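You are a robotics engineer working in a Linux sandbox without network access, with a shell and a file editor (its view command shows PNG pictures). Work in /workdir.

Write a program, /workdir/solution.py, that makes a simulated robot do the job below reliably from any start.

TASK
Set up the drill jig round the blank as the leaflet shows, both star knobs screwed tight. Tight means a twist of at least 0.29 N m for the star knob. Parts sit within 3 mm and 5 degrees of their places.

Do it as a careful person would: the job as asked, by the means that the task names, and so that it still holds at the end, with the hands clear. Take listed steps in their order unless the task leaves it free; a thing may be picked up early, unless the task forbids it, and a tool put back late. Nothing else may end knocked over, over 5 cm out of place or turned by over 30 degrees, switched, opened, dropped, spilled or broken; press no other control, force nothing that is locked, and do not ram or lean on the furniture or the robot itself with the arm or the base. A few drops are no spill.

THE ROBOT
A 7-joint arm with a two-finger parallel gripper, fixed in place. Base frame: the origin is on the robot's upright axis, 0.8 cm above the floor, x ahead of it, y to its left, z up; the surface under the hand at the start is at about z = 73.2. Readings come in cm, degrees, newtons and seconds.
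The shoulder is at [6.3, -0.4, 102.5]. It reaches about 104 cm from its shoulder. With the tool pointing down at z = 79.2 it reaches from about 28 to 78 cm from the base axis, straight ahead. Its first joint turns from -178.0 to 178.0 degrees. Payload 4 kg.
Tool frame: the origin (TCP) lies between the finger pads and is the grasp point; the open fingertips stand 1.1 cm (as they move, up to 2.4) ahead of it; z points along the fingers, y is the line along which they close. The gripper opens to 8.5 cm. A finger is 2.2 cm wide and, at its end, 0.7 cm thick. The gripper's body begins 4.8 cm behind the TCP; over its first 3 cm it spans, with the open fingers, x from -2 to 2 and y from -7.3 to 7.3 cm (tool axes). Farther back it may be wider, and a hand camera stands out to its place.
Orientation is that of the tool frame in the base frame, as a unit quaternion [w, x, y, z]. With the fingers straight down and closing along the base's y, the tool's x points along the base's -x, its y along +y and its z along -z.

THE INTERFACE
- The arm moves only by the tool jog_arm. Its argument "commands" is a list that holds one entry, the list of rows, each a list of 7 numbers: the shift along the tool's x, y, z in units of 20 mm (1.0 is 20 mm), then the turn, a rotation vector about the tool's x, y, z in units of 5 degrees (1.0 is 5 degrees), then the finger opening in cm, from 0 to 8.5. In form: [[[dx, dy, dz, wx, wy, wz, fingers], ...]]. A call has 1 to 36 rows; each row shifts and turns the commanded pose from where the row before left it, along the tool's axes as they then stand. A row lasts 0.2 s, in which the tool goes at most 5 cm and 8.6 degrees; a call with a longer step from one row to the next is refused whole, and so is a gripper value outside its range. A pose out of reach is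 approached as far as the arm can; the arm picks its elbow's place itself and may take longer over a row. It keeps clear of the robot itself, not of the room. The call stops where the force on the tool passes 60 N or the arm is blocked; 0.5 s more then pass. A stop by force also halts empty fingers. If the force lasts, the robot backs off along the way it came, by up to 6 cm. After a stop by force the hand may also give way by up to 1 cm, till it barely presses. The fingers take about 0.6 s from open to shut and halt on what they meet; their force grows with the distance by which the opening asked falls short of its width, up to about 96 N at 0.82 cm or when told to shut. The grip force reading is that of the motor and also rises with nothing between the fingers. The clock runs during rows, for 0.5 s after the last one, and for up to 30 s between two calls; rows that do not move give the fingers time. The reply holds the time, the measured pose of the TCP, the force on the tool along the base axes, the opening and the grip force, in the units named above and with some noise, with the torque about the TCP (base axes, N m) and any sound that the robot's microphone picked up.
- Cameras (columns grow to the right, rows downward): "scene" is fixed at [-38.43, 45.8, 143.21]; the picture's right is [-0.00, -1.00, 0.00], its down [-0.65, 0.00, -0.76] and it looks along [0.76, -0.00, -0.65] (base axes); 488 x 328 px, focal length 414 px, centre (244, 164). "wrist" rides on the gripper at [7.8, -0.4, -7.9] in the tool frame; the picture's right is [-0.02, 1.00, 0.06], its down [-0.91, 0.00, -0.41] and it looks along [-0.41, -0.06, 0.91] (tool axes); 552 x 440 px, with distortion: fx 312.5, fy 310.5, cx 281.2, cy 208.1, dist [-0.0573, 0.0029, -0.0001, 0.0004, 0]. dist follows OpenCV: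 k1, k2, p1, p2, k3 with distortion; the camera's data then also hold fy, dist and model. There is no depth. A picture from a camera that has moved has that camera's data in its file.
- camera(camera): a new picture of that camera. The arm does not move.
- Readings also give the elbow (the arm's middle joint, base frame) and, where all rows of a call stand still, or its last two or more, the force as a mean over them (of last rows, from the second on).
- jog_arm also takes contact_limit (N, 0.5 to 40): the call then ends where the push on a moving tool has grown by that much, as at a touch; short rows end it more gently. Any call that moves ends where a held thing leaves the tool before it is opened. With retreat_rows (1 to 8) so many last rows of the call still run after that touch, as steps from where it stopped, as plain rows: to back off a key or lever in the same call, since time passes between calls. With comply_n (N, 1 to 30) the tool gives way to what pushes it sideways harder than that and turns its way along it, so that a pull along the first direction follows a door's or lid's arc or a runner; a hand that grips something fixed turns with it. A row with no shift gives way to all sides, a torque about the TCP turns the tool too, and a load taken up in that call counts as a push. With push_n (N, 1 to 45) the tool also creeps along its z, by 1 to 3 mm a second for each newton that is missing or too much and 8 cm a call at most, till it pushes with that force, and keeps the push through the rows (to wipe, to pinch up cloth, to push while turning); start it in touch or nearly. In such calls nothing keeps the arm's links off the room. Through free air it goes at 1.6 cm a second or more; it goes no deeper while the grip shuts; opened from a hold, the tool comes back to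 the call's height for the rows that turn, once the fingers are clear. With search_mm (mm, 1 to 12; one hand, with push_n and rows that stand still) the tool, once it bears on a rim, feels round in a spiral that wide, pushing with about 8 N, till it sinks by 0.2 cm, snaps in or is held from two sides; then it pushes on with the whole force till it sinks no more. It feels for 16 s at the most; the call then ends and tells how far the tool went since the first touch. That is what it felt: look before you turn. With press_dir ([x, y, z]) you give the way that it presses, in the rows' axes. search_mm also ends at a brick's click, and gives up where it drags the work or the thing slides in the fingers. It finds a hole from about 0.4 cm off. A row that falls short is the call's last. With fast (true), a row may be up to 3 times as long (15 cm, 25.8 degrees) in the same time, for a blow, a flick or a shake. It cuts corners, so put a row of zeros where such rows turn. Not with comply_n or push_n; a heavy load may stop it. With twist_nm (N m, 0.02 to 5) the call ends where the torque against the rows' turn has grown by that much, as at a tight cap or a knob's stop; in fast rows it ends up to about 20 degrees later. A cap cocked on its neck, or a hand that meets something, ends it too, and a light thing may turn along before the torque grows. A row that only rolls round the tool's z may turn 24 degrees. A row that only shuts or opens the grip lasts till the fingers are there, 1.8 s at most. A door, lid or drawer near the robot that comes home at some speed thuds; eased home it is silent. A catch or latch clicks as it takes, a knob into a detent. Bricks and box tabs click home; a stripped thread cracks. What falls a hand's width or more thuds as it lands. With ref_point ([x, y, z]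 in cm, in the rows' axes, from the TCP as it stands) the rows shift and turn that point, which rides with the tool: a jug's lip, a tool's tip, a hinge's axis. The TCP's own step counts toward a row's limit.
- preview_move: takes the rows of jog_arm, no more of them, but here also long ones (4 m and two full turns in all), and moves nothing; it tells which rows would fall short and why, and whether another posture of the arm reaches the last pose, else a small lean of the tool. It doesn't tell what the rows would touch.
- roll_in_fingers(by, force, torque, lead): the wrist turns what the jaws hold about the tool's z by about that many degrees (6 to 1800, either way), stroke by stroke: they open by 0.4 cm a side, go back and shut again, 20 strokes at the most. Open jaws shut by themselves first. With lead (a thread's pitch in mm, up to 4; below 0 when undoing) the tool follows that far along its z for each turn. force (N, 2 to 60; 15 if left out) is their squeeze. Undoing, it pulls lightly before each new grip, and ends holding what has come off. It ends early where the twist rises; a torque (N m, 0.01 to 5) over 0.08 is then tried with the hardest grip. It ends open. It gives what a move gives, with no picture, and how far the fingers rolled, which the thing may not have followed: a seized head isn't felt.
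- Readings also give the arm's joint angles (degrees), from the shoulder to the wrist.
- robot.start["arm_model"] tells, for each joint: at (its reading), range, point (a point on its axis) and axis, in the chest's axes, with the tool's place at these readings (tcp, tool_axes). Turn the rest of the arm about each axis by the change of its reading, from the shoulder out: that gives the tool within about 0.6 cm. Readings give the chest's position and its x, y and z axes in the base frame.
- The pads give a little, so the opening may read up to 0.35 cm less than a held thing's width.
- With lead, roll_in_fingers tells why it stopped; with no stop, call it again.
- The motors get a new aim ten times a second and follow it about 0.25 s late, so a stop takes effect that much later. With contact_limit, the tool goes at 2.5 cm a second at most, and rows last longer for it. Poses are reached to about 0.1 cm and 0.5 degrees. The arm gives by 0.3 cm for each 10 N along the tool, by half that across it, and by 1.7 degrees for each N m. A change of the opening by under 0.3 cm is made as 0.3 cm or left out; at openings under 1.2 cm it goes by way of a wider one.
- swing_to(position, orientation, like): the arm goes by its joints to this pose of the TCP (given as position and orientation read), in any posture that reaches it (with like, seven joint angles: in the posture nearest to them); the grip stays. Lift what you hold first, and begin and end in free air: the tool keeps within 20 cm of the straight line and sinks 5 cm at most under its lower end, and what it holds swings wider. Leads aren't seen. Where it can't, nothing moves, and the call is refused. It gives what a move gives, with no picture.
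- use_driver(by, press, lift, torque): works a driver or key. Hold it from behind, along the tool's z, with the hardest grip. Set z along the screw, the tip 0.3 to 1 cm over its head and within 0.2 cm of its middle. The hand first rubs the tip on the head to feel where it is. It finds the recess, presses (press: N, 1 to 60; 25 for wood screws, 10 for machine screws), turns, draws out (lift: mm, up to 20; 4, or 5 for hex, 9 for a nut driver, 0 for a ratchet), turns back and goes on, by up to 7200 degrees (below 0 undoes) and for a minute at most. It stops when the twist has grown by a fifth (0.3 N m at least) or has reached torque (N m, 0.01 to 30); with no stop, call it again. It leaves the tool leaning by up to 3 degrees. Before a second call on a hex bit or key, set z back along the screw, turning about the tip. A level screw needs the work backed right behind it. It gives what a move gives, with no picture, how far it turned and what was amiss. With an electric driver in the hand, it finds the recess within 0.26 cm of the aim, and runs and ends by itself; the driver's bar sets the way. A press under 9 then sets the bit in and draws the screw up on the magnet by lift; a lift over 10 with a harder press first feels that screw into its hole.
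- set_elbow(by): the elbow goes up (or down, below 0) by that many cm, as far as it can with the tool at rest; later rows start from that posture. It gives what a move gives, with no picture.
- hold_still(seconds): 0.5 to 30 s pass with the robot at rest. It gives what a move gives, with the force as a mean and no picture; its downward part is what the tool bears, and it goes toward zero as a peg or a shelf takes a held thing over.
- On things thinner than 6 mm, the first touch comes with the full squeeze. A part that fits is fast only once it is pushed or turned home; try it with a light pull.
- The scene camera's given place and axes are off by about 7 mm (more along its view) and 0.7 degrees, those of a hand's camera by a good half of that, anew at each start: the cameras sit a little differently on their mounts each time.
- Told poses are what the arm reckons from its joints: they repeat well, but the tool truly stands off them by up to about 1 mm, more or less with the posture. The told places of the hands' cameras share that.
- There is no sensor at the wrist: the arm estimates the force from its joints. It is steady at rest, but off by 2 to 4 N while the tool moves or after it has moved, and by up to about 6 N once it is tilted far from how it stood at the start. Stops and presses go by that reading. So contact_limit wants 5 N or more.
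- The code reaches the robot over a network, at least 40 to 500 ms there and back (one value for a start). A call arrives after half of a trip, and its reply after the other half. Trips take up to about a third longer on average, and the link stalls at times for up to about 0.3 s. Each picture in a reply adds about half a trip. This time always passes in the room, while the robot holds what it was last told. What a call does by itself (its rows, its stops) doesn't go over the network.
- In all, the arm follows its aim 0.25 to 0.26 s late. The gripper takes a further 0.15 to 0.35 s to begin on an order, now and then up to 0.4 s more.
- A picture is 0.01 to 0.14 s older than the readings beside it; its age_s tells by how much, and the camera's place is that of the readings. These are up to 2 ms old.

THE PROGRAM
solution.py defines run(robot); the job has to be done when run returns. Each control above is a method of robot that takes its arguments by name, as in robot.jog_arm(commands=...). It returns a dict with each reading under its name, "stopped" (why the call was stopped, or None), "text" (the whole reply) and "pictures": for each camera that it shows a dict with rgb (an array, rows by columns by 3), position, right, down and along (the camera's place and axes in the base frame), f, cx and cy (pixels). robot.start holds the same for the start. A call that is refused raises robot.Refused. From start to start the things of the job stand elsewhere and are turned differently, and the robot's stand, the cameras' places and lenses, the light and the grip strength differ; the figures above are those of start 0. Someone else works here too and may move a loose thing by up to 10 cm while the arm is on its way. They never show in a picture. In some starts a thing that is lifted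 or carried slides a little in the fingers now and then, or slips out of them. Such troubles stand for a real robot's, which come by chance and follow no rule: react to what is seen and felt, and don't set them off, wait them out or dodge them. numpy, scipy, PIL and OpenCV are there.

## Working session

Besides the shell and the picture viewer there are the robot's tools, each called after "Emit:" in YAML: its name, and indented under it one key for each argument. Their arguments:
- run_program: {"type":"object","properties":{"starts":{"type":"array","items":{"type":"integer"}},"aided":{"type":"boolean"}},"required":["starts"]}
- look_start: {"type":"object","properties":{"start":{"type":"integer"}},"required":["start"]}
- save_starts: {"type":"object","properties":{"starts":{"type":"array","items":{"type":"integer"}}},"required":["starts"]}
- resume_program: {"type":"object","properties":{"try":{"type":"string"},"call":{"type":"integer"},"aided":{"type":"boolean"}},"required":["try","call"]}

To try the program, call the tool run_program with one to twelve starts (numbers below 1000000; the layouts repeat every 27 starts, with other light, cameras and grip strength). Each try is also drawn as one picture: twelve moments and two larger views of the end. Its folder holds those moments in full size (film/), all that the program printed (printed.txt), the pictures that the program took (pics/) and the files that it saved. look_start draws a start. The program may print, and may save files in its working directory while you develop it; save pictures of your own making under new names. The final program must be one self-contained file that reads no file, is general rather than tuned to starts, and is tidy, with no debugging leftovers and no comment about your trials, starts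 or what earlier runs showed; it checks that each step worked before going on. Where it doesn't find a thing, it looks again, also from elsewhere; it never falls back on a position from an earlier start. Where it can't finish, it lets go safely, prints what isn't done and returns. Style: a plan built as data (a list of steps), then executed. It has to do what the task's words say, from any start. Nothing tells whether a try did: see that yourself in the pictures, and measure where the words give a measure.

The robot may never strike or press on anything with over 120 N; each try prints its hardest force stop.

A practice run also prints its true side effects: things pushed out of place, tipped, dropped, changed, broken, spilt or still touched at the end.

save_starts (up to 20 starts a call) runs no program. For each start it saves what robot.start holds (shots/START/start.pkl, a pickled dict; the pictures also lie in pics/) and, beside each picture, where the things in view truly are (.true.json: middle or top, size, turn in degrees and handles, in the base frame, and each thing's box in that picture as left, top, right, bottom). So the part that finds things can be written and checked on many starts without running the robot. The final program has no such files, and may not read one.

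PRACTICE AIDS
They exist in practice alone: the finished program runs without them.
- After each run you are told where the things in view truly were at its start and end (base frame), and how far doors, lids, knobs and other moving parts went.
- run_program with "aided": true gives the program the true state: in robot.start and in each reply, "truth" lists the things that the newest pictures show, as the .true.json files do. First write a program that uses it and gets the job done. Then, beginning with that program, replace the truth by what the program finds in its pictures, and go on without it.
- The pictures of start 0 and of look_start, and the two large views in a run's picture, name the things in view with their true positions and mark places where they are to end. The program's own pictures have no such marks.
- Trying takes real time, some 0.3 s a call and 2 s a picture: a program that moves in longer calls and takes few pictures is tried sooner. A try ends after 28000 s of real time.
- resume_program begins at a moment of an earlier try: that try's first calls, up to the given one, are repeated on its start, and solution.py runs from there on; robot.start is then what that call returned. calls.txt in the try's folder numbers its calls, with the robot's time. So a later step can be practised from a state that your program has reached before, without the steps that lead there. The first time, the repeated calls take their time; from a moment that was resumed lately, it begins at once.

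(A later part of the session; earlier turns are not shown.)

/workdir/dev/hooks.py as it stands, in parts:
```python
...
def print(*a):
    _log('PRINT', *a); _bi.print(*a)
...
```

Emit:
run_program:
  starts: [293,295,296,297,298,299,300,301,308,311,316,321]

```text
start 293: the program ran to its end; ended at 1246 s after 564 calls; force stops 0; side effects: none; picture: runs/034_start293/film.png
truly, at the start (base frame, cm): jig base middle [43.2, 48.6, 78.2], turned -54.0 degrees; locating pin middle [36.1, 42.5, 76.2], turned 168.0 degrees; rest button middle [48.4, 19.9, 75.7], turned -19.0 degrees; locating pin middle [24.1, 73.6, 76.2], turned 166.0 degrees; rest button middle [19.1, 70.3, 75.7], turned 26.0 degrees; aluminium blank middle [30.5, 73.1, 75.1], turned -63.0 degrees; bush plate middle [33.9, 33.2, 76.1], turned 125.0 degrees; gold drill bush middle [28.3, 65.4, 75.7], turned 178.0 degrees; black drill bush middle [58.9, 37.9, 75.7], turned 113.0 degrees; black drill bush middle [22.2, 45.2, 75.7], turned -22.0 degrees; gold drill bush middle [43.5, 61.5, 75.7], turned -59.0 degrees; spacer middle [25.2, 60.0, 76.0], turned -153.0 degrees; thick washer middle [54.9, 29.8, 76.3], turned 122.0 degrees; spacer middle [28.2, 52.2, 76.0], turned 126.0 degrees; thick washer middle [57.1, 21.8, 76.3], turned 84.0 degrees; star knob middle [54.6, 46.9, 76.1], turned 127.0 degrees
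truly, at the end (base frame, cm): jig base middle [43.4, 49.5, 78.2], turned -55.0 degrees; aluminium blank middle [43.4, 49.5, 78.2], turned -55.0 degrees; bush plate middle [43.4, 49.5, 79.9], turned 125.0 degrees; gold drill bush middle [41.0, 53.0, 80.4], turned 170.0 degrees; black drill bush middle [44.3, 48.3, 80.4], turned -145.0 degrees; black drill bush middle [42.6, 50.7, 80.4], turned 28.0 degrees; gold drill bush middle [45.9, 45.9, 80.4], turned -91.0 degrees; thick washer middle [48.7, 41.8, 80.7], turned 170.0 degrees; spacer middle [48.7, 41.8, 77.9], turned 179.0 degrees; thick washer middle [38.1, 57.0, 80.7], turned 149.0 degrees; star knob middle [48.7, 41.8, 82.6], turned 36.0 degrees; star knob middle [38.1, 57.1, 82.6], turned 87.0 degrees; drill jig leaflet middle [60.6, 60.6, 88.2], turned -51.0 degrees; pin rail middle [15.8, 59.0, 75.1], turned -52.0 degrees; plate rest middle [33.6, 35.1, 75.0], turned -45.0 degrees; washer pegs middle [56.0, 25.8, 75.5], turned -76.0 degrees
The jig is set up and both knobs are tight.

start 295: the program ran to its end; ended at 1170 s after 455 calls; force stops 0; side effects: none; picture: runs/034_start295/film.png
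truly, at the start (base frame, cm): jig base middle [49.7, 42.7, 78.5], turned -49.0 degrees; locating pin middle [18.8, 58.9, 76.6], turned -153.0 degrees; rest button middle [38.9, 40.8, 76.1], turned 10.0 degrees; locating pin middle [26.0, 40.6, 76.6], turned 57.0 degrees; rest button middle [70.2, 23.3, 76.1], turned 113.0 degrees; aluminium blank middle [36.5, 56.3, 75.6], turned -136.0 degrees; bush plate middle [36.6, 33.3, 76.7], turned -54.0 degrees; gold drill bush middle [46.4, 24.3, 76.1], turned -73.0 degrees; black drill bush middle [36.9, 45.3, 76.1], turned 173.0 degrees; black drill bush middle [30.0, 66.5, 76.1], turned 66.0 degrees; gold drill bush middle [40.3, 69.5, 76.1], turned -154.0 degrees; spacer middle [26.8, 54.9, 76.4], turned 165.0 degrees; thick washer middle [56.3, 26.7, 76.7], turned -5.0 degrees; spacer middle [31.0, 61.0, 76.4], turned -129.0 degrees; thick washer middle [63.6, 24.9, 76.7], turned -20.0 degrees; star knob middle [55.6, 13.3, 76.5], turned -33.0 degrees
truly, at the end (base frame, cm): 
The jig is set up and both knobs are tight.

start 296: the program ran to its end; ended at 1116 s after 491 calls; force stops 0; side effects: none; picture: runs/034_start296/film.png
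truly, at the start (base frame, cm): jig base middle [57.8, 30.2, 78.6], turned -37.0 degrees; locating pin middle [50.1, 10.4, 76.6], turned -10.0 degrees; rest button middle [57.6, 10.2, 76.1], turned 12.0 degrees; locating pin middle [80.8, 17.7, 76.6], turned 95.0 degrees; rest button middle [38.1, 51.2, 76.1], turned -148.0 degrees; aluminium blank middle [52.6, 67.3, 75.6], turned 21.0 degrees; bush plate middle [40.2, 28.2, 76.6], turned 140.0 degrees; gold drill bush middle [54.8, 20.9, 76.1], turned 22.0 degrees; black drill bush middle [41.3, 42.5, 76.1], turned -71.0 degrees; black drill bush middle [41.3, 58.7, 76.1], turned -45.0 degrees; gold drill bush middle [41.8, 48.0, 76.1], turned -139.0 degrees; spacer middle [57.7, 2.1, 76.4], turned 57.0 degrees; thick washer middle [68.9, 17.7, 76.8], turned -58.0 degrees; spacer middle [51.8, 53.4, 76.4], turned 32.0 degrees; thick washer middle [71.6, 10.1, 76.8], turned -98.0 degrees; star knob middle [48.7, 45.5, 76.5], turned -4.0 degrees
truly, at the end (base frame, cm): jig base middle [57.8, 30.2, 78.6], turned -37.0 degrees; aluminium blank middle [57.9, 30.3, 78.5], turned -37.0 degrees; bush plate middle [57.8, 30.2, 80.2], turned 142.0 degrees; gold drill bush middle [61.2, 27.7, 80.6], turned 21.0 degrees; black drill bush middle [58.9, 29.4, 80.6], turned -155.0 degrees; black drill bush middle [56.8, 31.1, 80.6], turned -142.0 degrees; gold drill bush middle [54.6, 32.8, 80.6], turned -155.0 degrees; spacer middle [50.8, 35.6, 78.2], turned 20.0 degrees; thick washer middle [64.9, 24.9, 80.9], turned -57.0 degrees; thick washer middle [50.8, 35.6, 80.9], turned -123.0 degrees; star knob middle [64.9, 24.9, 82.7], turned 55.0 degrees; star knob middle [50.8, 35.6, 82.7], turned 135.0 degrees; plate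 rest middle [42.4, 28.0, 75.6], turned -55.0 degrees; drill jig leaflet middle [72.6, 47.9, 87.6], turned -56.0 degrees; pin rail middle [28.0, 46.5, 76.7], turned -59.0 degrees; washer pegs middle [70.2, 13.9, 76.0], turned -70.0 degrees
Picture 2 of the leaflet: the fingers missed the rest button.
The jig is set up and both knobs are tight.

start 297: the program ran to its end; ended at 1226 s after 606 calls; force stops 0; side effects: none; picture: runs/034_start297/film.png
truly, at the start (base frame, cm): jig base middle [42.3, 53.0, 76.7], turned -41.0 degrees; locating pin middle [69.6, 44.6, 74.8], turned -61.0 degrees; rest button middle [5.5, 62.1, 74.3], turned 57.0 degrees; locating pin middle [27.7, 57.7, 74.8], turned -15.0 degrees; rest button middle [56.0, 45.5, 74.3], turned -102.0 degrees; aluminium blank middle [15.4, 72.7, 73.8], turned 39.0 degrees; bush plate middle [36.1, 44.5, 74.9], turned 138.0 degrees; gold drill bush middle [26.8, 63.6, 74.3], turned -7.0 degrees; black drill bush middle [44.7, 30.4, 74.3], turned 65.0 degrees; black drill bush middle [49.1, 31.2, 74.3], turned 178.0 degrees; gold drill bush middle [41.7, 63.1, 74.3], turned 85.0 degrees; spacer middle [41.1, 66.6, 74.7], turned -61.0 degrees; thick washer middle [51.3, 39.3, 75.0], turned 126.0 degrees; spacer middle [19.1, 64.9, 74.7], turned -161.0 degrees; thick washer middle [55.8, 32.3, 75.0], turned -77.0 degrees; star knob middle [28.1, 69.0, 74.7], turned -165.0 degrees
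truly, at the end (base frame, cm): jig base middle [42.2, 53.1, 76.7], turned -42.0 degrees; aluminium blank middle [42.2, 53.0, 76.6], turned 138.0 degrees; bush plate middle [42.2, 53.1, 78.2], turned 138.0 degrees; gold drill bush middle [39.3, 55.7, 78.6], turned -24.0 degrees; black drill bush middle [41.3, 54.0, 78.6], turned 166.0 degrees; black drill bush middle [43.2, 52.2, 78.6], turned 100.0 degrees; gold drill bush middle [45.2, 50.5, 78.6], turned 78.0 degrees; thick washer middle [48.6, 47.5, 78.9], turned 121.0 degrees; spacer middle [36.0, 58.7, 76.3], turned -86.0 degrees; thick washer middle [36.0, 58.7, 78.9], turned -10.0 degrees; star knob middle [48.5, 47.5, 80.6], turned -41.0 degrees; star knob middle [35.9, 58.7, 80.6], turned -38.0 degrees; plate rest middle [35.9, 43.3, 73.9], turned -59.0 degrees; drill jig leaflet middle [54.2, 72.5, 86.9], turned -41.0 degrees; pin rail middle [12.5, 60.8, 73.9], turned -41.0 degrees; washer pegs middle [53.6, 35.8, 74.2], turned -57.0 degrees
Picture 3 of the leaflet: the locating pin is not where it was.
The jig is set up and both knobs are tight.

start 298: the program ran to its end; ended at 1258 s after 469 calls; force stops 0; side effects: none; picture: runs/034_start298/film.png
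truly, at the start (base frame, cm): jig base middle [43.3, 42.0, 78.8], turned -34.0 degrees; locating pin middle [19.6, 55.8, 76.7], turned -147.0 degrees; rest button middle [8.2, 48.9, 76.2], turned 41.0 degrees; locating pin middle [38.8, 57.4, 76.7], turned 134.0 degrees; rest button middle [43.5, 32.0, 76.2], turned -40.0 degrees; aluminium blank middle [58.7, 24.3, 75.6], turned -38.0 degrees; bush plate middle [36.6, 30.4, 76.6], turned -41.0 degrees; gold drill bush middle [67.2, 18.8, 76.2], turned -5.0 degrees; black drill bush middle [53.4, 15.8, 76.2], turned -45.0 degrees; black drill bush middle [28.6, 56.9, 76.2], turned 87.0 degrees; gold drill bush middle [25.8, 53.8, 76.2], turned 45.0 degrees; spacer middle [22.5, 63.8, 76.5], turned 45.0 degrees; thick washer middle [34.5, 61.0, 76.6], turned -44.0 degrees; spacer middle [22.1, 59.2, 76.5], turned -154.0 degrees; thick washer middle [28.0, 66.8, 76.6], turned 126.0 degrees; star knob middle [59.6, 35.8, 76.6], turned 139.0 degrees
truly, at the end (base frame, cm): jig base middle [43.3, 41.9, 78.8], turned -34.0 degrees; rest button middle [44.3, 43.5, 76.9], turned 8.0 degrees; aluminium blank middle [43.3, 42.0, 78.8], turned -34.0 degrees; bush plate middle [43.3, 42.0, 80.6], turned -34.0 degrees; gold drill bush middle [39.6, 44.5, 81.1], turned 33.0 degrees; black drill bush middle [42.1, 42.8, 81.1], turned -136.0 degrees; black drill bush middle [44.6, 41.1, 81.1], turned -20.0 degrees; gold drill bush middle [47.0, 39.4, 81.1], turned 26.0 degrees; thick washer middle [51.3, 36.5, 81.4], turned -103.0 degrees; spacer middle [51.3, 36.5, 78.5], turned 101.0 degrees; thick washer middle [35.3, 47.4, 81.4], turned 107.0 degrees; star knob middle [51.3, 36.5, 83.4], turned 117.0 degrees; star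 knob middle [35.3, 47.4, 83.4], turned -24.0 degrees; pin rail middle [19.4, 48.0, 75.6], turned -44.0 degrees; washer pegs middle [31.2, 63.9, 75.8], turned 139.0 degrees; plate rest middle [36.6, 30.4, 75.5], turned -41.0 degrees
The jig is set up and both knobs are tight.

start 299: the program ran to its end; ended at 1517 s after 642 calls; force stops 0; side effects: none; picture: runs/034_start299/film.png
truly, at the start (base frame, cm): jig base middle [33.9, 54.3, 78.0], turned -47.0 degrees; locating pin middle [7.6, 76.2, 76.0], turned -172.0 degrees; rest button middle [41.8, 28.6, 75.4], turned -97.0 degrees; locating pin middle [16.1, 77.3, 76.0], turned -96.0 degrees; rest button middle [-4.0, 57.4, 75.4], turned 132.0 degrees; aluminium blank middle [46.5, 36.9, 74.9], turned 157.0 degrees; bush plate middle [21.4, 40.7, 75.9], turned 159.0 degrees; gold drill bush middle [14.7, 58.3, 75.4], turned -42.0 degrees; black drill bush middle [51.1, 43.9, 75.4], turned -33.0 degrees; black drill bush middle [11.5, 61.8, 75.4], turned -8.0 degrees; gold drill bush middle [20.1, 54.3, 75.4], turned -144.0 degrees; spacer middle [30.0, 45.7, 75.8], turned 52.0 degrees; thick washer middle [15.0, 65.8, 75.9], turned 136.0 degrees; spacer middle [35.0, 31.2, 75.8], turned 47.0 degrees; thick washer middle [9.4, 71.5, 75.9], turned -55.0 degrees; star knob middle [46.5, 23.8, 75.9], turned 35.0 degrees
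truly, at the end (base frame, cm): jig base middle [33.9, 54.4, 78.0], turned -47.0 degrees; aluminium blank middle [33.9, 54.5, 78.0], turned -47.0 degrees; bush plate middle [33.9, 54.4, 79.7], turned 133.0 degrees; gold drill bush middle [30.9, 57.7, 80.2], turned -65.0 degrees; black drill bush middle [34.9, 53.4, 80.2], turned 48.0 degrees; black drill bush middle [32.9, 55.5, 80.2], turned 88.0 degrees; gold drill bush middle [36.9, 51.2, 80.2], turned -167.0 degrees; thick washer middle [40.3, 47.5, 80.5], turned 160.0 degrees; spacer middle [27.6, 61.3, 77.7], turned 127.0 degrees; thick washer middle [27.6, 61.3, 80.5], turned 1.0 degrees; star knob middle [27.6, 61.3, 82.4], turned -65.0 degrees; star knob middle [40.3, 47.5, 82.4], turned -178.0 degrees; drill jig leaflet middle [44.7, 69.7, 88.6], turned -37.0 degrees; washer pegs middle [12.2, 68.6, 75.1], turned 133.0 degrees; plate rest middle [22.3, 41.6, 74.8], turned -28.0 degrees; pin rail middle [3.7, 55.6, 74.9], turned -37.0 degrees
Picture 2 of the leaflet: the rest button is not where it was.
Picture 3 of the leaflet: the locating pin left the fingers.
Picture 3 of the leaflet: the locating pin left the fingers.
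The jig is set up and both knobs are tight.

start 300: the program ran to its end; ended at 1175 s after 537 calls; force stops 0; side effects: none; picture: runs/034_start300/film.png
truly, at the start (base frame, cm): jig base middle [33.3, 50.5, 77.5], turned -22.0 degrees; locating pin middle [5.7, 69.6, 75.6], turned 81.0 degrees; rest button middle [4.7, 51.6, 75.1], turned -20.0 degrees; locating pin middle [12.5, 59.3, 75.6], turned 26.0 degrees; rest button middle [4.4, 64.6, 75.1], turned 172.0 degrees; aluminium blank middle [16.7, 69.6, 74.6], turned -54.0 degrees; bush plate middle [25.1, 40.1, 75.7], turned -15.0 degrees; gold drill bush middle [29.5, 64.6, 75.1], turned -137.0 degrees; black drill bush middle [10.2, 62.1, 75.1], turned 76.0 degrees; black drill bush middle [34.0, 32.0, 75.1], turned 159.0 degrees; gold drill bush middle [16.4, 49.7, 75.1], turned 81.0 degrees; spacer middle [42.3, 55.9, 75.4], turned 66.0 degrees; thick washer middle [46.3, 32.8, 75.7], turned 110.0 degrees; spacer middle [18.0, 55.6, 75.4], turned -108.0 degrees; thick washer middle [51.0, 27.1, 75.7], turned -42.0 degrees; star knob middle [34.4, 62.4, 75.5], turned -19.0 degrees
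truly, at the end (base frame, cm): jig base middle [33.3, 50.5, 77.5], turned -22.0 degrees; aluminium blank middle [33.3, 50.6, 77.5], turned 158.0 degrees; bush plate middle [33.3, 50.6, 79.1], turned -22.0 degrees; gold drill bush middle [29.6, 52.2, 79.5], turned -87.0 degrees; black drill bush middle [32.1, 51.1, 79.5], turned -19.0 degrees; black drill bush middle [34.6, 50.1, 79.5], turned 88.0 degrees; gold drill bush middle [37.1, 49.0, 79.5], turned 35.0 degrees; thick washer middle [41.3, 47.2, 79.8], turned 99.0 degrees; spacer middle [25.3, 53.9, 77.2], turned -25.0 degrees; thick washer middle [25.3, 53.8, 79.8], turned 21.0 degrees; star knob middle [41.4, 47.2, 81.6], turned 169.0 degrees; star knob middle [25.3, 53.9, 81.6], turned -29.0 degrees; plate rest middle [24.7, 41.5, 74.6], turned -34.0 degrees; pin rail middle [6.6, 57.5, 74.6], turned -40.0 degrees; drill jig leaflet middle [48.6, 69.1, 88.0], turned -40.0 degrees; washer pegs middle [48.6, 29.9, 74.9], turned -51.0 degrees
Picture 2 of the leaflet: the rest button is not where it was.
The jig is set up and both knobs are tight.

start 301: the program ran to its end; ended at 1342 s after 630 calls; force stops 0; side effects: none; picture: runs/034_start301/film.png
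truly, at the start (base frame, cm): jig base middle [56.2, 22.6, 78.6], turned -79.0 degrees; locating pin middle [39.0, 28.7, 76.5], turned 47.0 degrees; rest button middle [48.9, -10.9, 76.0], turned -22.0 degrees; locating pin middle [33.2, 36.9, 76.5], turned 113.0 degrees; rest button middle [66.3, 18.7, 76.0], turned 83.0 degrees; aluminium blank middle [54.3, 0.8, 75.4], turned -97.0 degrees; bush plate middle [44.6, 17.8, 76.4], turned 88.0 degrees; gold drill bush middle [46.7, -1.7, 76.0], turned -146.0 degrees; black drill bush middle [58.8, 48.3, 76.0], turned -48.0 degrees; black drill bush middle [64.9, 25.2, 76.0], turned 37.0 degrees; gold drill bush middle [43.7, 41.8, 76.0], turned -145.0 degrees; spacer middle [61.7, 2.4, 76.3], turned 93.0 degrees; thick washer middle [56.9, 40.9, 76.4], turned -163.0 degrees; spacer middle [54.8, 54.7, 76.3], turned -102.0 degrees; thick washer middle [48.6, 38.3, 76.4], turned 10.0 degrees; star knob middle [44.5, 48.8, 76.4], turned 64.0 degrees
truly, at the end (base frame, cm): jig base middle [56.3, 22.8, 78.6], turned -79.0 degrees; aluminium blank middle [56.4, 22.8, 78.5], turned -79.0 degrees; bush plate middle [56.4, 22.9, 80.3], turned 101.0 degrees; gold drill bush middle [55.6, 27.2, 80.8], turned -120.0 degrees; black drill bush middle [56.1, 24.3, 80.8], turned 5.0 degrees; black drill bush middle [56.7, 21.4, 80.8], turned 75.0 degrees; gold drill bush middle [57.3, 18.5, 80.8], turned -146.0 degrees; spacer middle [58.2, 13.5, 78.2], turned -178.0 degrees; thick washer middle [54.6, 32.1, 81.1], turned -135.0 degrees; thick washer middle [58.2, 13.6, 81.1], turned -57.0 degrees; star knob middle [54.5, 32.1, 83.0], turned 135.0 degrees; star knob middle [58.1, 13.6, 83.0], turned 56.0 degrees; washer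 pegs middle [52.7, 39.5, 75.6], turned -163.0 degrees; drill jig leaflet middle [77.1, 26.3, 87.5], turned -76.0 degrees; plate rest middle [44.5, 14.8, 75.3], turned -94.0 degrees; pin rail middle [36.8, 43.1, 75.4], turned -79.0 degrees
Picture 2 of the leaflet: the rest button left the fingers.
Picture 9 of the leaflet: the star knob left the fingers.
The jig is set up and both knobs are tight.

start 308: the program ran to its end; ended at 1166 s after 512 calls; force stops 0; side effects: none; picture: runs/034_start308/film.png
truly, at the start (base frame, cm): jig base middle [60.0, 19.7, 76.9], turned -92.0 degrees; locating pin middle [58.3, 48.7, 74.8], turned -94.0 degrees; rest button middle [38.4, -3.4, 74.3], turned 161.0 degrees; locating pin middle [46.0, 34.4, 74.8], turned 132.0 degrees; rest button middle [54.3, 43.1, 74.3], turned 61.0 degrees; aluminium blank middle [69.9, 40.6, 73.7], turned 68.0 degrees; bush plate middle [44.2, 20.2, 74.7], turned 87.0 degrees; gold drill bush middle [77.3, 44.2, 74.3], turned 94.0 degrees; black drill bush middle [61.0, 36.8, 74.3], turned -131.0 degrees; black drill bush middle [63.2, 46.2, 74.3], turned -13.0 degrees; gold drill bush middle [59.0, 0.1, 74.3], turned -59.0 degrees; spacer middle [53.5, 37.9, 74.7], turned 86.0 degrees; thick washer middle [46.8, -0.3, 74.8], turned 88.0 degrees; spacer middle [54.5, -6.2, 74.7], turned -108.0 degrees; thick washer middle [44.5, -8.5, 74.8], turned 68.0 degrees; star knob middle [74.9, -10.5, 74.7], turned 20.0 degrees
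truly, at the end (base frame, cm): jig base middle [60.0, 19.7, 76.9], turned -92.0 degrees; rest button middle [61.8, 19.7, 75.0], turned -171.0 degrees; aluminium blank middle [60.0, 19.7, 76.9], turned 88.0 degrees; bush plate middle [60.0, 19.7, 78.6], turned 88.0 degrees; gold drill bush middle [60.2, 24.1, 79.1], turned 51.0 degrees; black drill bush middle [60.0, 18.2, 79.1], turned -86.0 degrees; black drill bush middle [60.1, 21.2, 79.1], turned 27.0 degrees; gold drill bush middle [59.9, 15.3, 79.1], turned -137.0 degrees; thick washer middle [59.6, 10.2, 79.4], turned 141.0 degrees; spacer middle [60.3, 29.1, 76.5], turned -20.0 degrees; thick washer middle [60.3, 29.1, 79.4], turned 134.0 degrees; star knob middle [59.7, 10.3, 81.3], turned -90.0 degrees; star knob middle [60.3, 29.1, 81.3], turned -81.0 degrees; plate rest middle [45.7, 19.9, 73.6], turned -110.0 degrees; drill jig leaflet middle [81.2, 16.4, 86.8], turned -102.0 degrees; pin rail middle [50.8, 47.4, 73.8], turned -102.0 degrees
Picture 7 of the leaflet: the gold bush left the fingers.
The jig is set up and both knobs are tight.

start 311: the program ran to its end; ended at 1214 s after 472 calls; force stops 0; side effects: none; picture: runs/034_start311/film.png
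truly, at the start (base frame, cm): jig base middle [36.4, 63.3, 77.5], turned -44.0 degrees; locating pin middle [21.9, 64.5, 75.6], turned 9.0 degrees; rest button middle [42.0, 43.8, 75.1], turned 91.0 degrees; locating pin middle [36.1, 36.6, 75.6], turned 163.0 degrees; rest button middle [23.6, 74.4, 75.1], turned 56.0 degrees; aluminium blank middle [13.9, 76.6, 74.6], turned -28.0 degrees; bush plate middle [27.8, 46.4, 75.8], turned 141.0 degrees; gold drill bush middle [52.3, 30.7, 75.1], turned 151.0 degrees; black drill bush middle [45.2, 35.3, 75.1], turned 62.0 degrees; black drill bush middle [11.8, 65.3, 75.1], turned -161.0 degrees; gold drill bush middle [16.3, 87.0, 75.1], turned -43.0 degrees; spacer middle [38.0, 46.5, 75.5], turned -32.0 degrees; thick washer middle [47.9, 41.6, 75.7], turned -31.0 degrees; spacer middle [57.1, 51.6, 75.5], turned -173.0 degrees; thick washer middle [54.9, 36.6, 75.7], turned 134.0 degrees; star knob middle [7.5, 70.1, 75.5], turned 88.0 degrees
truly, at the end (base frame, cm): jig base middle [35.7, 62.3, 77.5], turned -39.0 degrees; aluminium blank middle [35.7, 62.3, 77.5], turned -39.0 degrees; bush plate middle [35.7, 62.2, 79.1], turned 141.0 degrees; gold drill bush middle [32.6, 64.8, 79.5], turned -174.0 degrees; black drill bush middle [34.6, 63.1, 79.5], turned -12.0 degrees; black drill bush middle [36.7, 61.4, 79.5], turned -84.0 degrees; gold drill bush middle [38.8, 59.7, 79.5], turned -27.0 degrees; thick washer middle [42.5, 56.9, 79.8], turned -10.0 degrees; spacer middle [29.0, 67.6, 77.2], turned -82.0 degrees; thick washer middle [29.0, 67.6, 79.8], turned 168.0 degrees; star knob middle [29.0, 67.7, 81.6], turned 164.0 degrees; star knob middle [42.4, 56.9, 81.6], turned -161.0 degrees; drill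 jig leaflet middle [47.4, 77.2, 88.1], turned -36.0 degrees; plate rest middle [26.0, 47.5, 74.7], turned -33.0 degrees; pin rail middle [6.7, 62.1, 74.7], turned -36.0 degrees; washer pegs middle [51.4, 39.1, 75.0], turned -35.0 degrees
The jig is set up and both knobs are tight.

start 316: the program ran to its end; ended at 1194 s after 598 calls; force stops 0; side effects: none; picture: runs/034_start316/film.png
truly, at the start (base frame, cm): jig base middle [40.9, 44.8, 77.1], turned -45.0 degrees; locating pin middle [55.6, 15.5, 75.2], turned 85.0 degrees; rest button middle [26.9, 53.7, 74.7], turned 179.0 degrees; locating pin middle [29.4, 76.8, 75.2], turned -121.0 degrees; rest button middle [17.0, 62.0, 74.7], turned -65.0 degrees; aluminium blank middle [24.5, 66.1, 74.2], turned -29.0 degrees; bush plate middle [30.7, 35.8, 75.2], turned -40.0 degrees; gold drill bush middle [34.3, 60.3, 74.7], turned -72.0 degrees; black drill bush middle [35.0, 40.2, 74.7], turned -166.0 degrees; black drill bush middle [32.3, 56.1, 74.7], turned -140.0 degrees; gold drill bush middle [42.5, 19.7, 74.7], turned -59.0 degrees; spacer middle [31.8, 42.6, 75.0], turned 97.0 degrees; thick washer middle [52.6, 34.4, 75.3], turned 116.0 degrees; spacer middle [69.0, 27.8, 75.0], turned 164.0 degrees; thick washer middle [57.9, 29.1, 75.3], turned 142.0 degrees; star knob middle [41.9, 54.9, 75.1], turned 178.0 degrees
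truly, at the end (base frame, cm): 
The jig is set up and both knobs are tight.

start 321: the program ran to its end; ended at 1374 s after 610 calls; force stops 0; side effects: none; picture: runs/034_start321/film.png
truly, at the start (base frame, cm): jig base middle [57.5, 32.6, 77.7], turned -70.0 degrees; locating pin middle [71.2, 5.5, 75.7], turned -47.0 degrees; rest button middle [45.5, 45.0, 75.3], turned -105.0 degrees; locating pin middle [45.9, 39.3, 75.7], turned 99.0 degrees; rest button middle [45.8, 61.2, 75.3], turned -62.0 degrees; aluminium blank middle [53.8, 52.1, 74.7], turned -43.0 degrees; bush plate middle [43.4, 26.5, 75.9], turned 100.0 degrees; gold drill bush middle [67.4, 63.0, 75.3], turned -152.0 degrees; black drill bush middle [39.2, 38.3, 75.3], turned -157.0 degrees; black drill bush middle [35.0, 48.6, 75.3], turned -14.0 degrees; gold drill bush middle [84.0, 11.1, 75.3], turned -46.0 degrees; spacer middle [64.5, 14.7, 75.6], turned -154.0 degrees; thick washer middle [54.7, 10.5, 75.8], turned 97.0 degrees; spacer middle [47.2, 50.8, 75.6], turned 30.0 degrees; thick washer middle [57.5, 2.8, 75.8], turned -84.0 degrees; star knob middle [50.5, 2.0, 75.7], turned 154.0 degrees
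truly, at the end (base frame, cm): jig base middle [58.3, 32.9, 77.7], turned -74.0 degrees; aluminium blank middle [58.3, 32.9, 77.6], turned -73.0 degrees; bush plate middle [58.3, 32.9, 79.3], turned 106.0 degrees; gold drill bush middle [59.5, 29.0, 79.7], turned -170.0 degrees; black drill bush middle [58.7, 31.7, 79.7], turned -104.0 degrees; black drill bush middle [57.9, 34.2, 79.7], turned -136.0 degrees; gold drill bush middle [57.1, 36.9, 79.7], turned -24.0 degrees; thick washer middle [60.7, 24.5, 80.0], turned 127.0 degrees; spacer middle [55.8, 41.4, 77.3], turned 102.0 degrees; thick washer middle [55.9, 41.3, 80.0], turned -43.0 degrees; star knob middle [55.9, 41.3, 81.8], turned 15.0 degrees; star knob middle [60.7, 24.5, 81.8], turned -140.0 degrees; drill jig leaflet middle [78.4, 40.9, 86.7], turned -74.0 degrees; plate rest middle [46.0, 25.7, 74.8], turned -75.0 degrees; pin rail middle [38.9, 51.8, 75.9], turned -75.0 degrees; washer pegs middle [56.1, 6.6, 75.0], turned -71.0 degrees
Picture 5 of the leaflet: the spacer left the fingers.
The jig is set up and both knobs are tight.
```

```bash
cd /workdir; cmp solution.py runs/034_start293/solution.py && echo "same file as tried"; grep -n "open(\|pickle\|truth\|np.load\|imread\|imwrite\|DEV\|TODO\|sleep" solution.py; grep -n "print(" solution.py; grep -n -i "#.*\(start [0-9]\|trial\|earlier\|run \)" solution.py; python3 - <<'E'
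import ast,re,cv2,numpy as np
src=open('/workdir/solution.py').read(); t=ast.parse(src)
names=[n.name for n in ast.walk(t) if isinstance(n,(ast.FunctionDef,ast.ClassDef))]+[a.asname or a.name for n in t.body if isinstance(n,(ast.Import,ast.ImportFrom)) for a in n.names]+[x.id for n in t.body if isinstance(n,ast.Assign) for x in ast.walk(n.targets[0]) if isinstance(x,ast.Name)]
print('unused:',[n for n in set(names) if len(re.findall(r'\b%s\b'%n,src))<2])
I=[cv2.imread(f'/workdir/runs/034_start{s}/film.png') for s in (295,316)]
cv2.imwrite('/tmp/a.png',np.vstack([i[600:] for i in I]))
E
cat runs/034_start*/printed.txt | sed 's/Picture . of the leaflet: //' | sort | uniq -c; grep -l "left the fingers" runs/034_start*/printed.txt | wc -l
```

```text
same file as tried
1808:                print(f"Picture {step.panel} of the leaflet: {trouble}.")
1817:            print("Stopped. Not fitted:", ", ".join(left.kind.name for left in PLAN[PLAN.index(step):]))
1820:    print("The jig is set up and both knobs are tight.")
unused: ['run']
     12 The jig is set up and both knobs are tight.
      1 the fingers missed the rest button.
      1 the gold bush left the fingers.
      1 the locating pin is not where it was.
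      2 the locating pin left the fingers.
      2 the rest button is not where it was.
      1 the rest button left the fingers.
      1 the spacer left the fingers.
      1 the star knob left the fingers.
4
```

View /tmp/a.png

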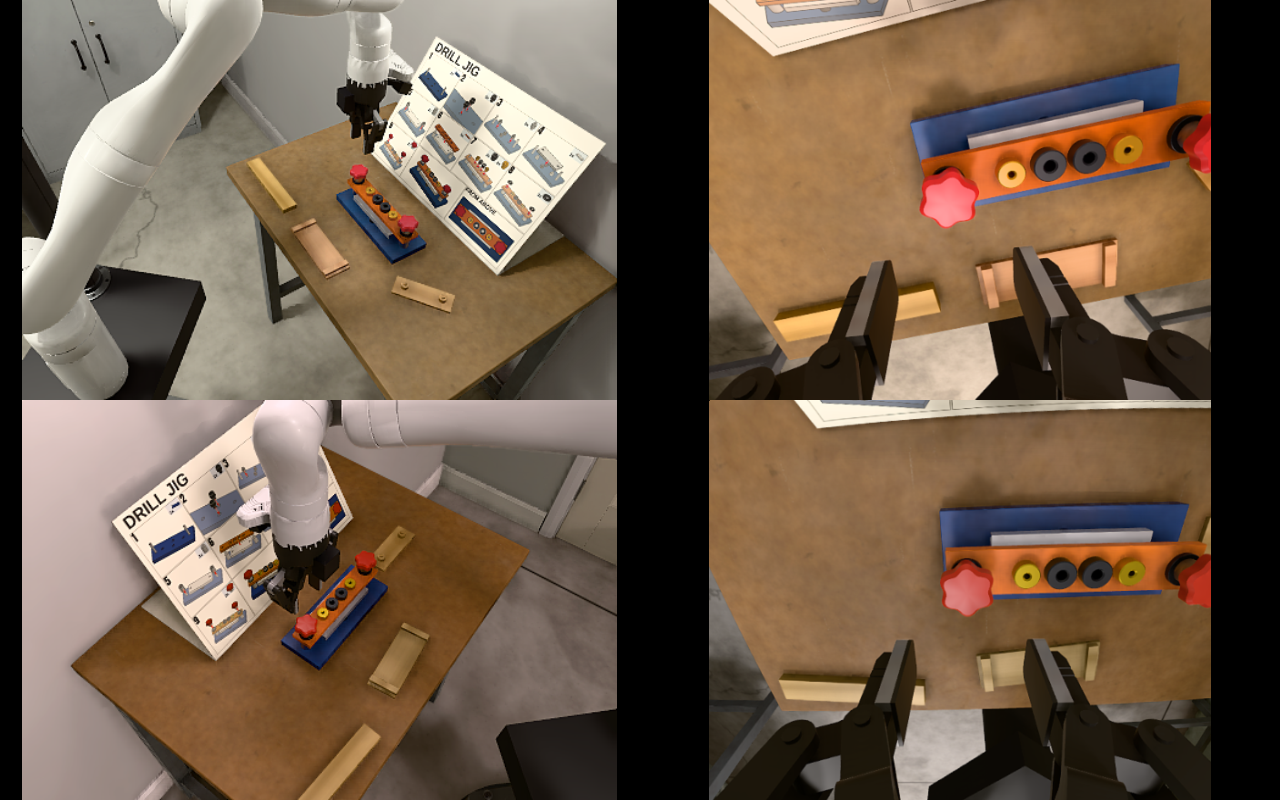

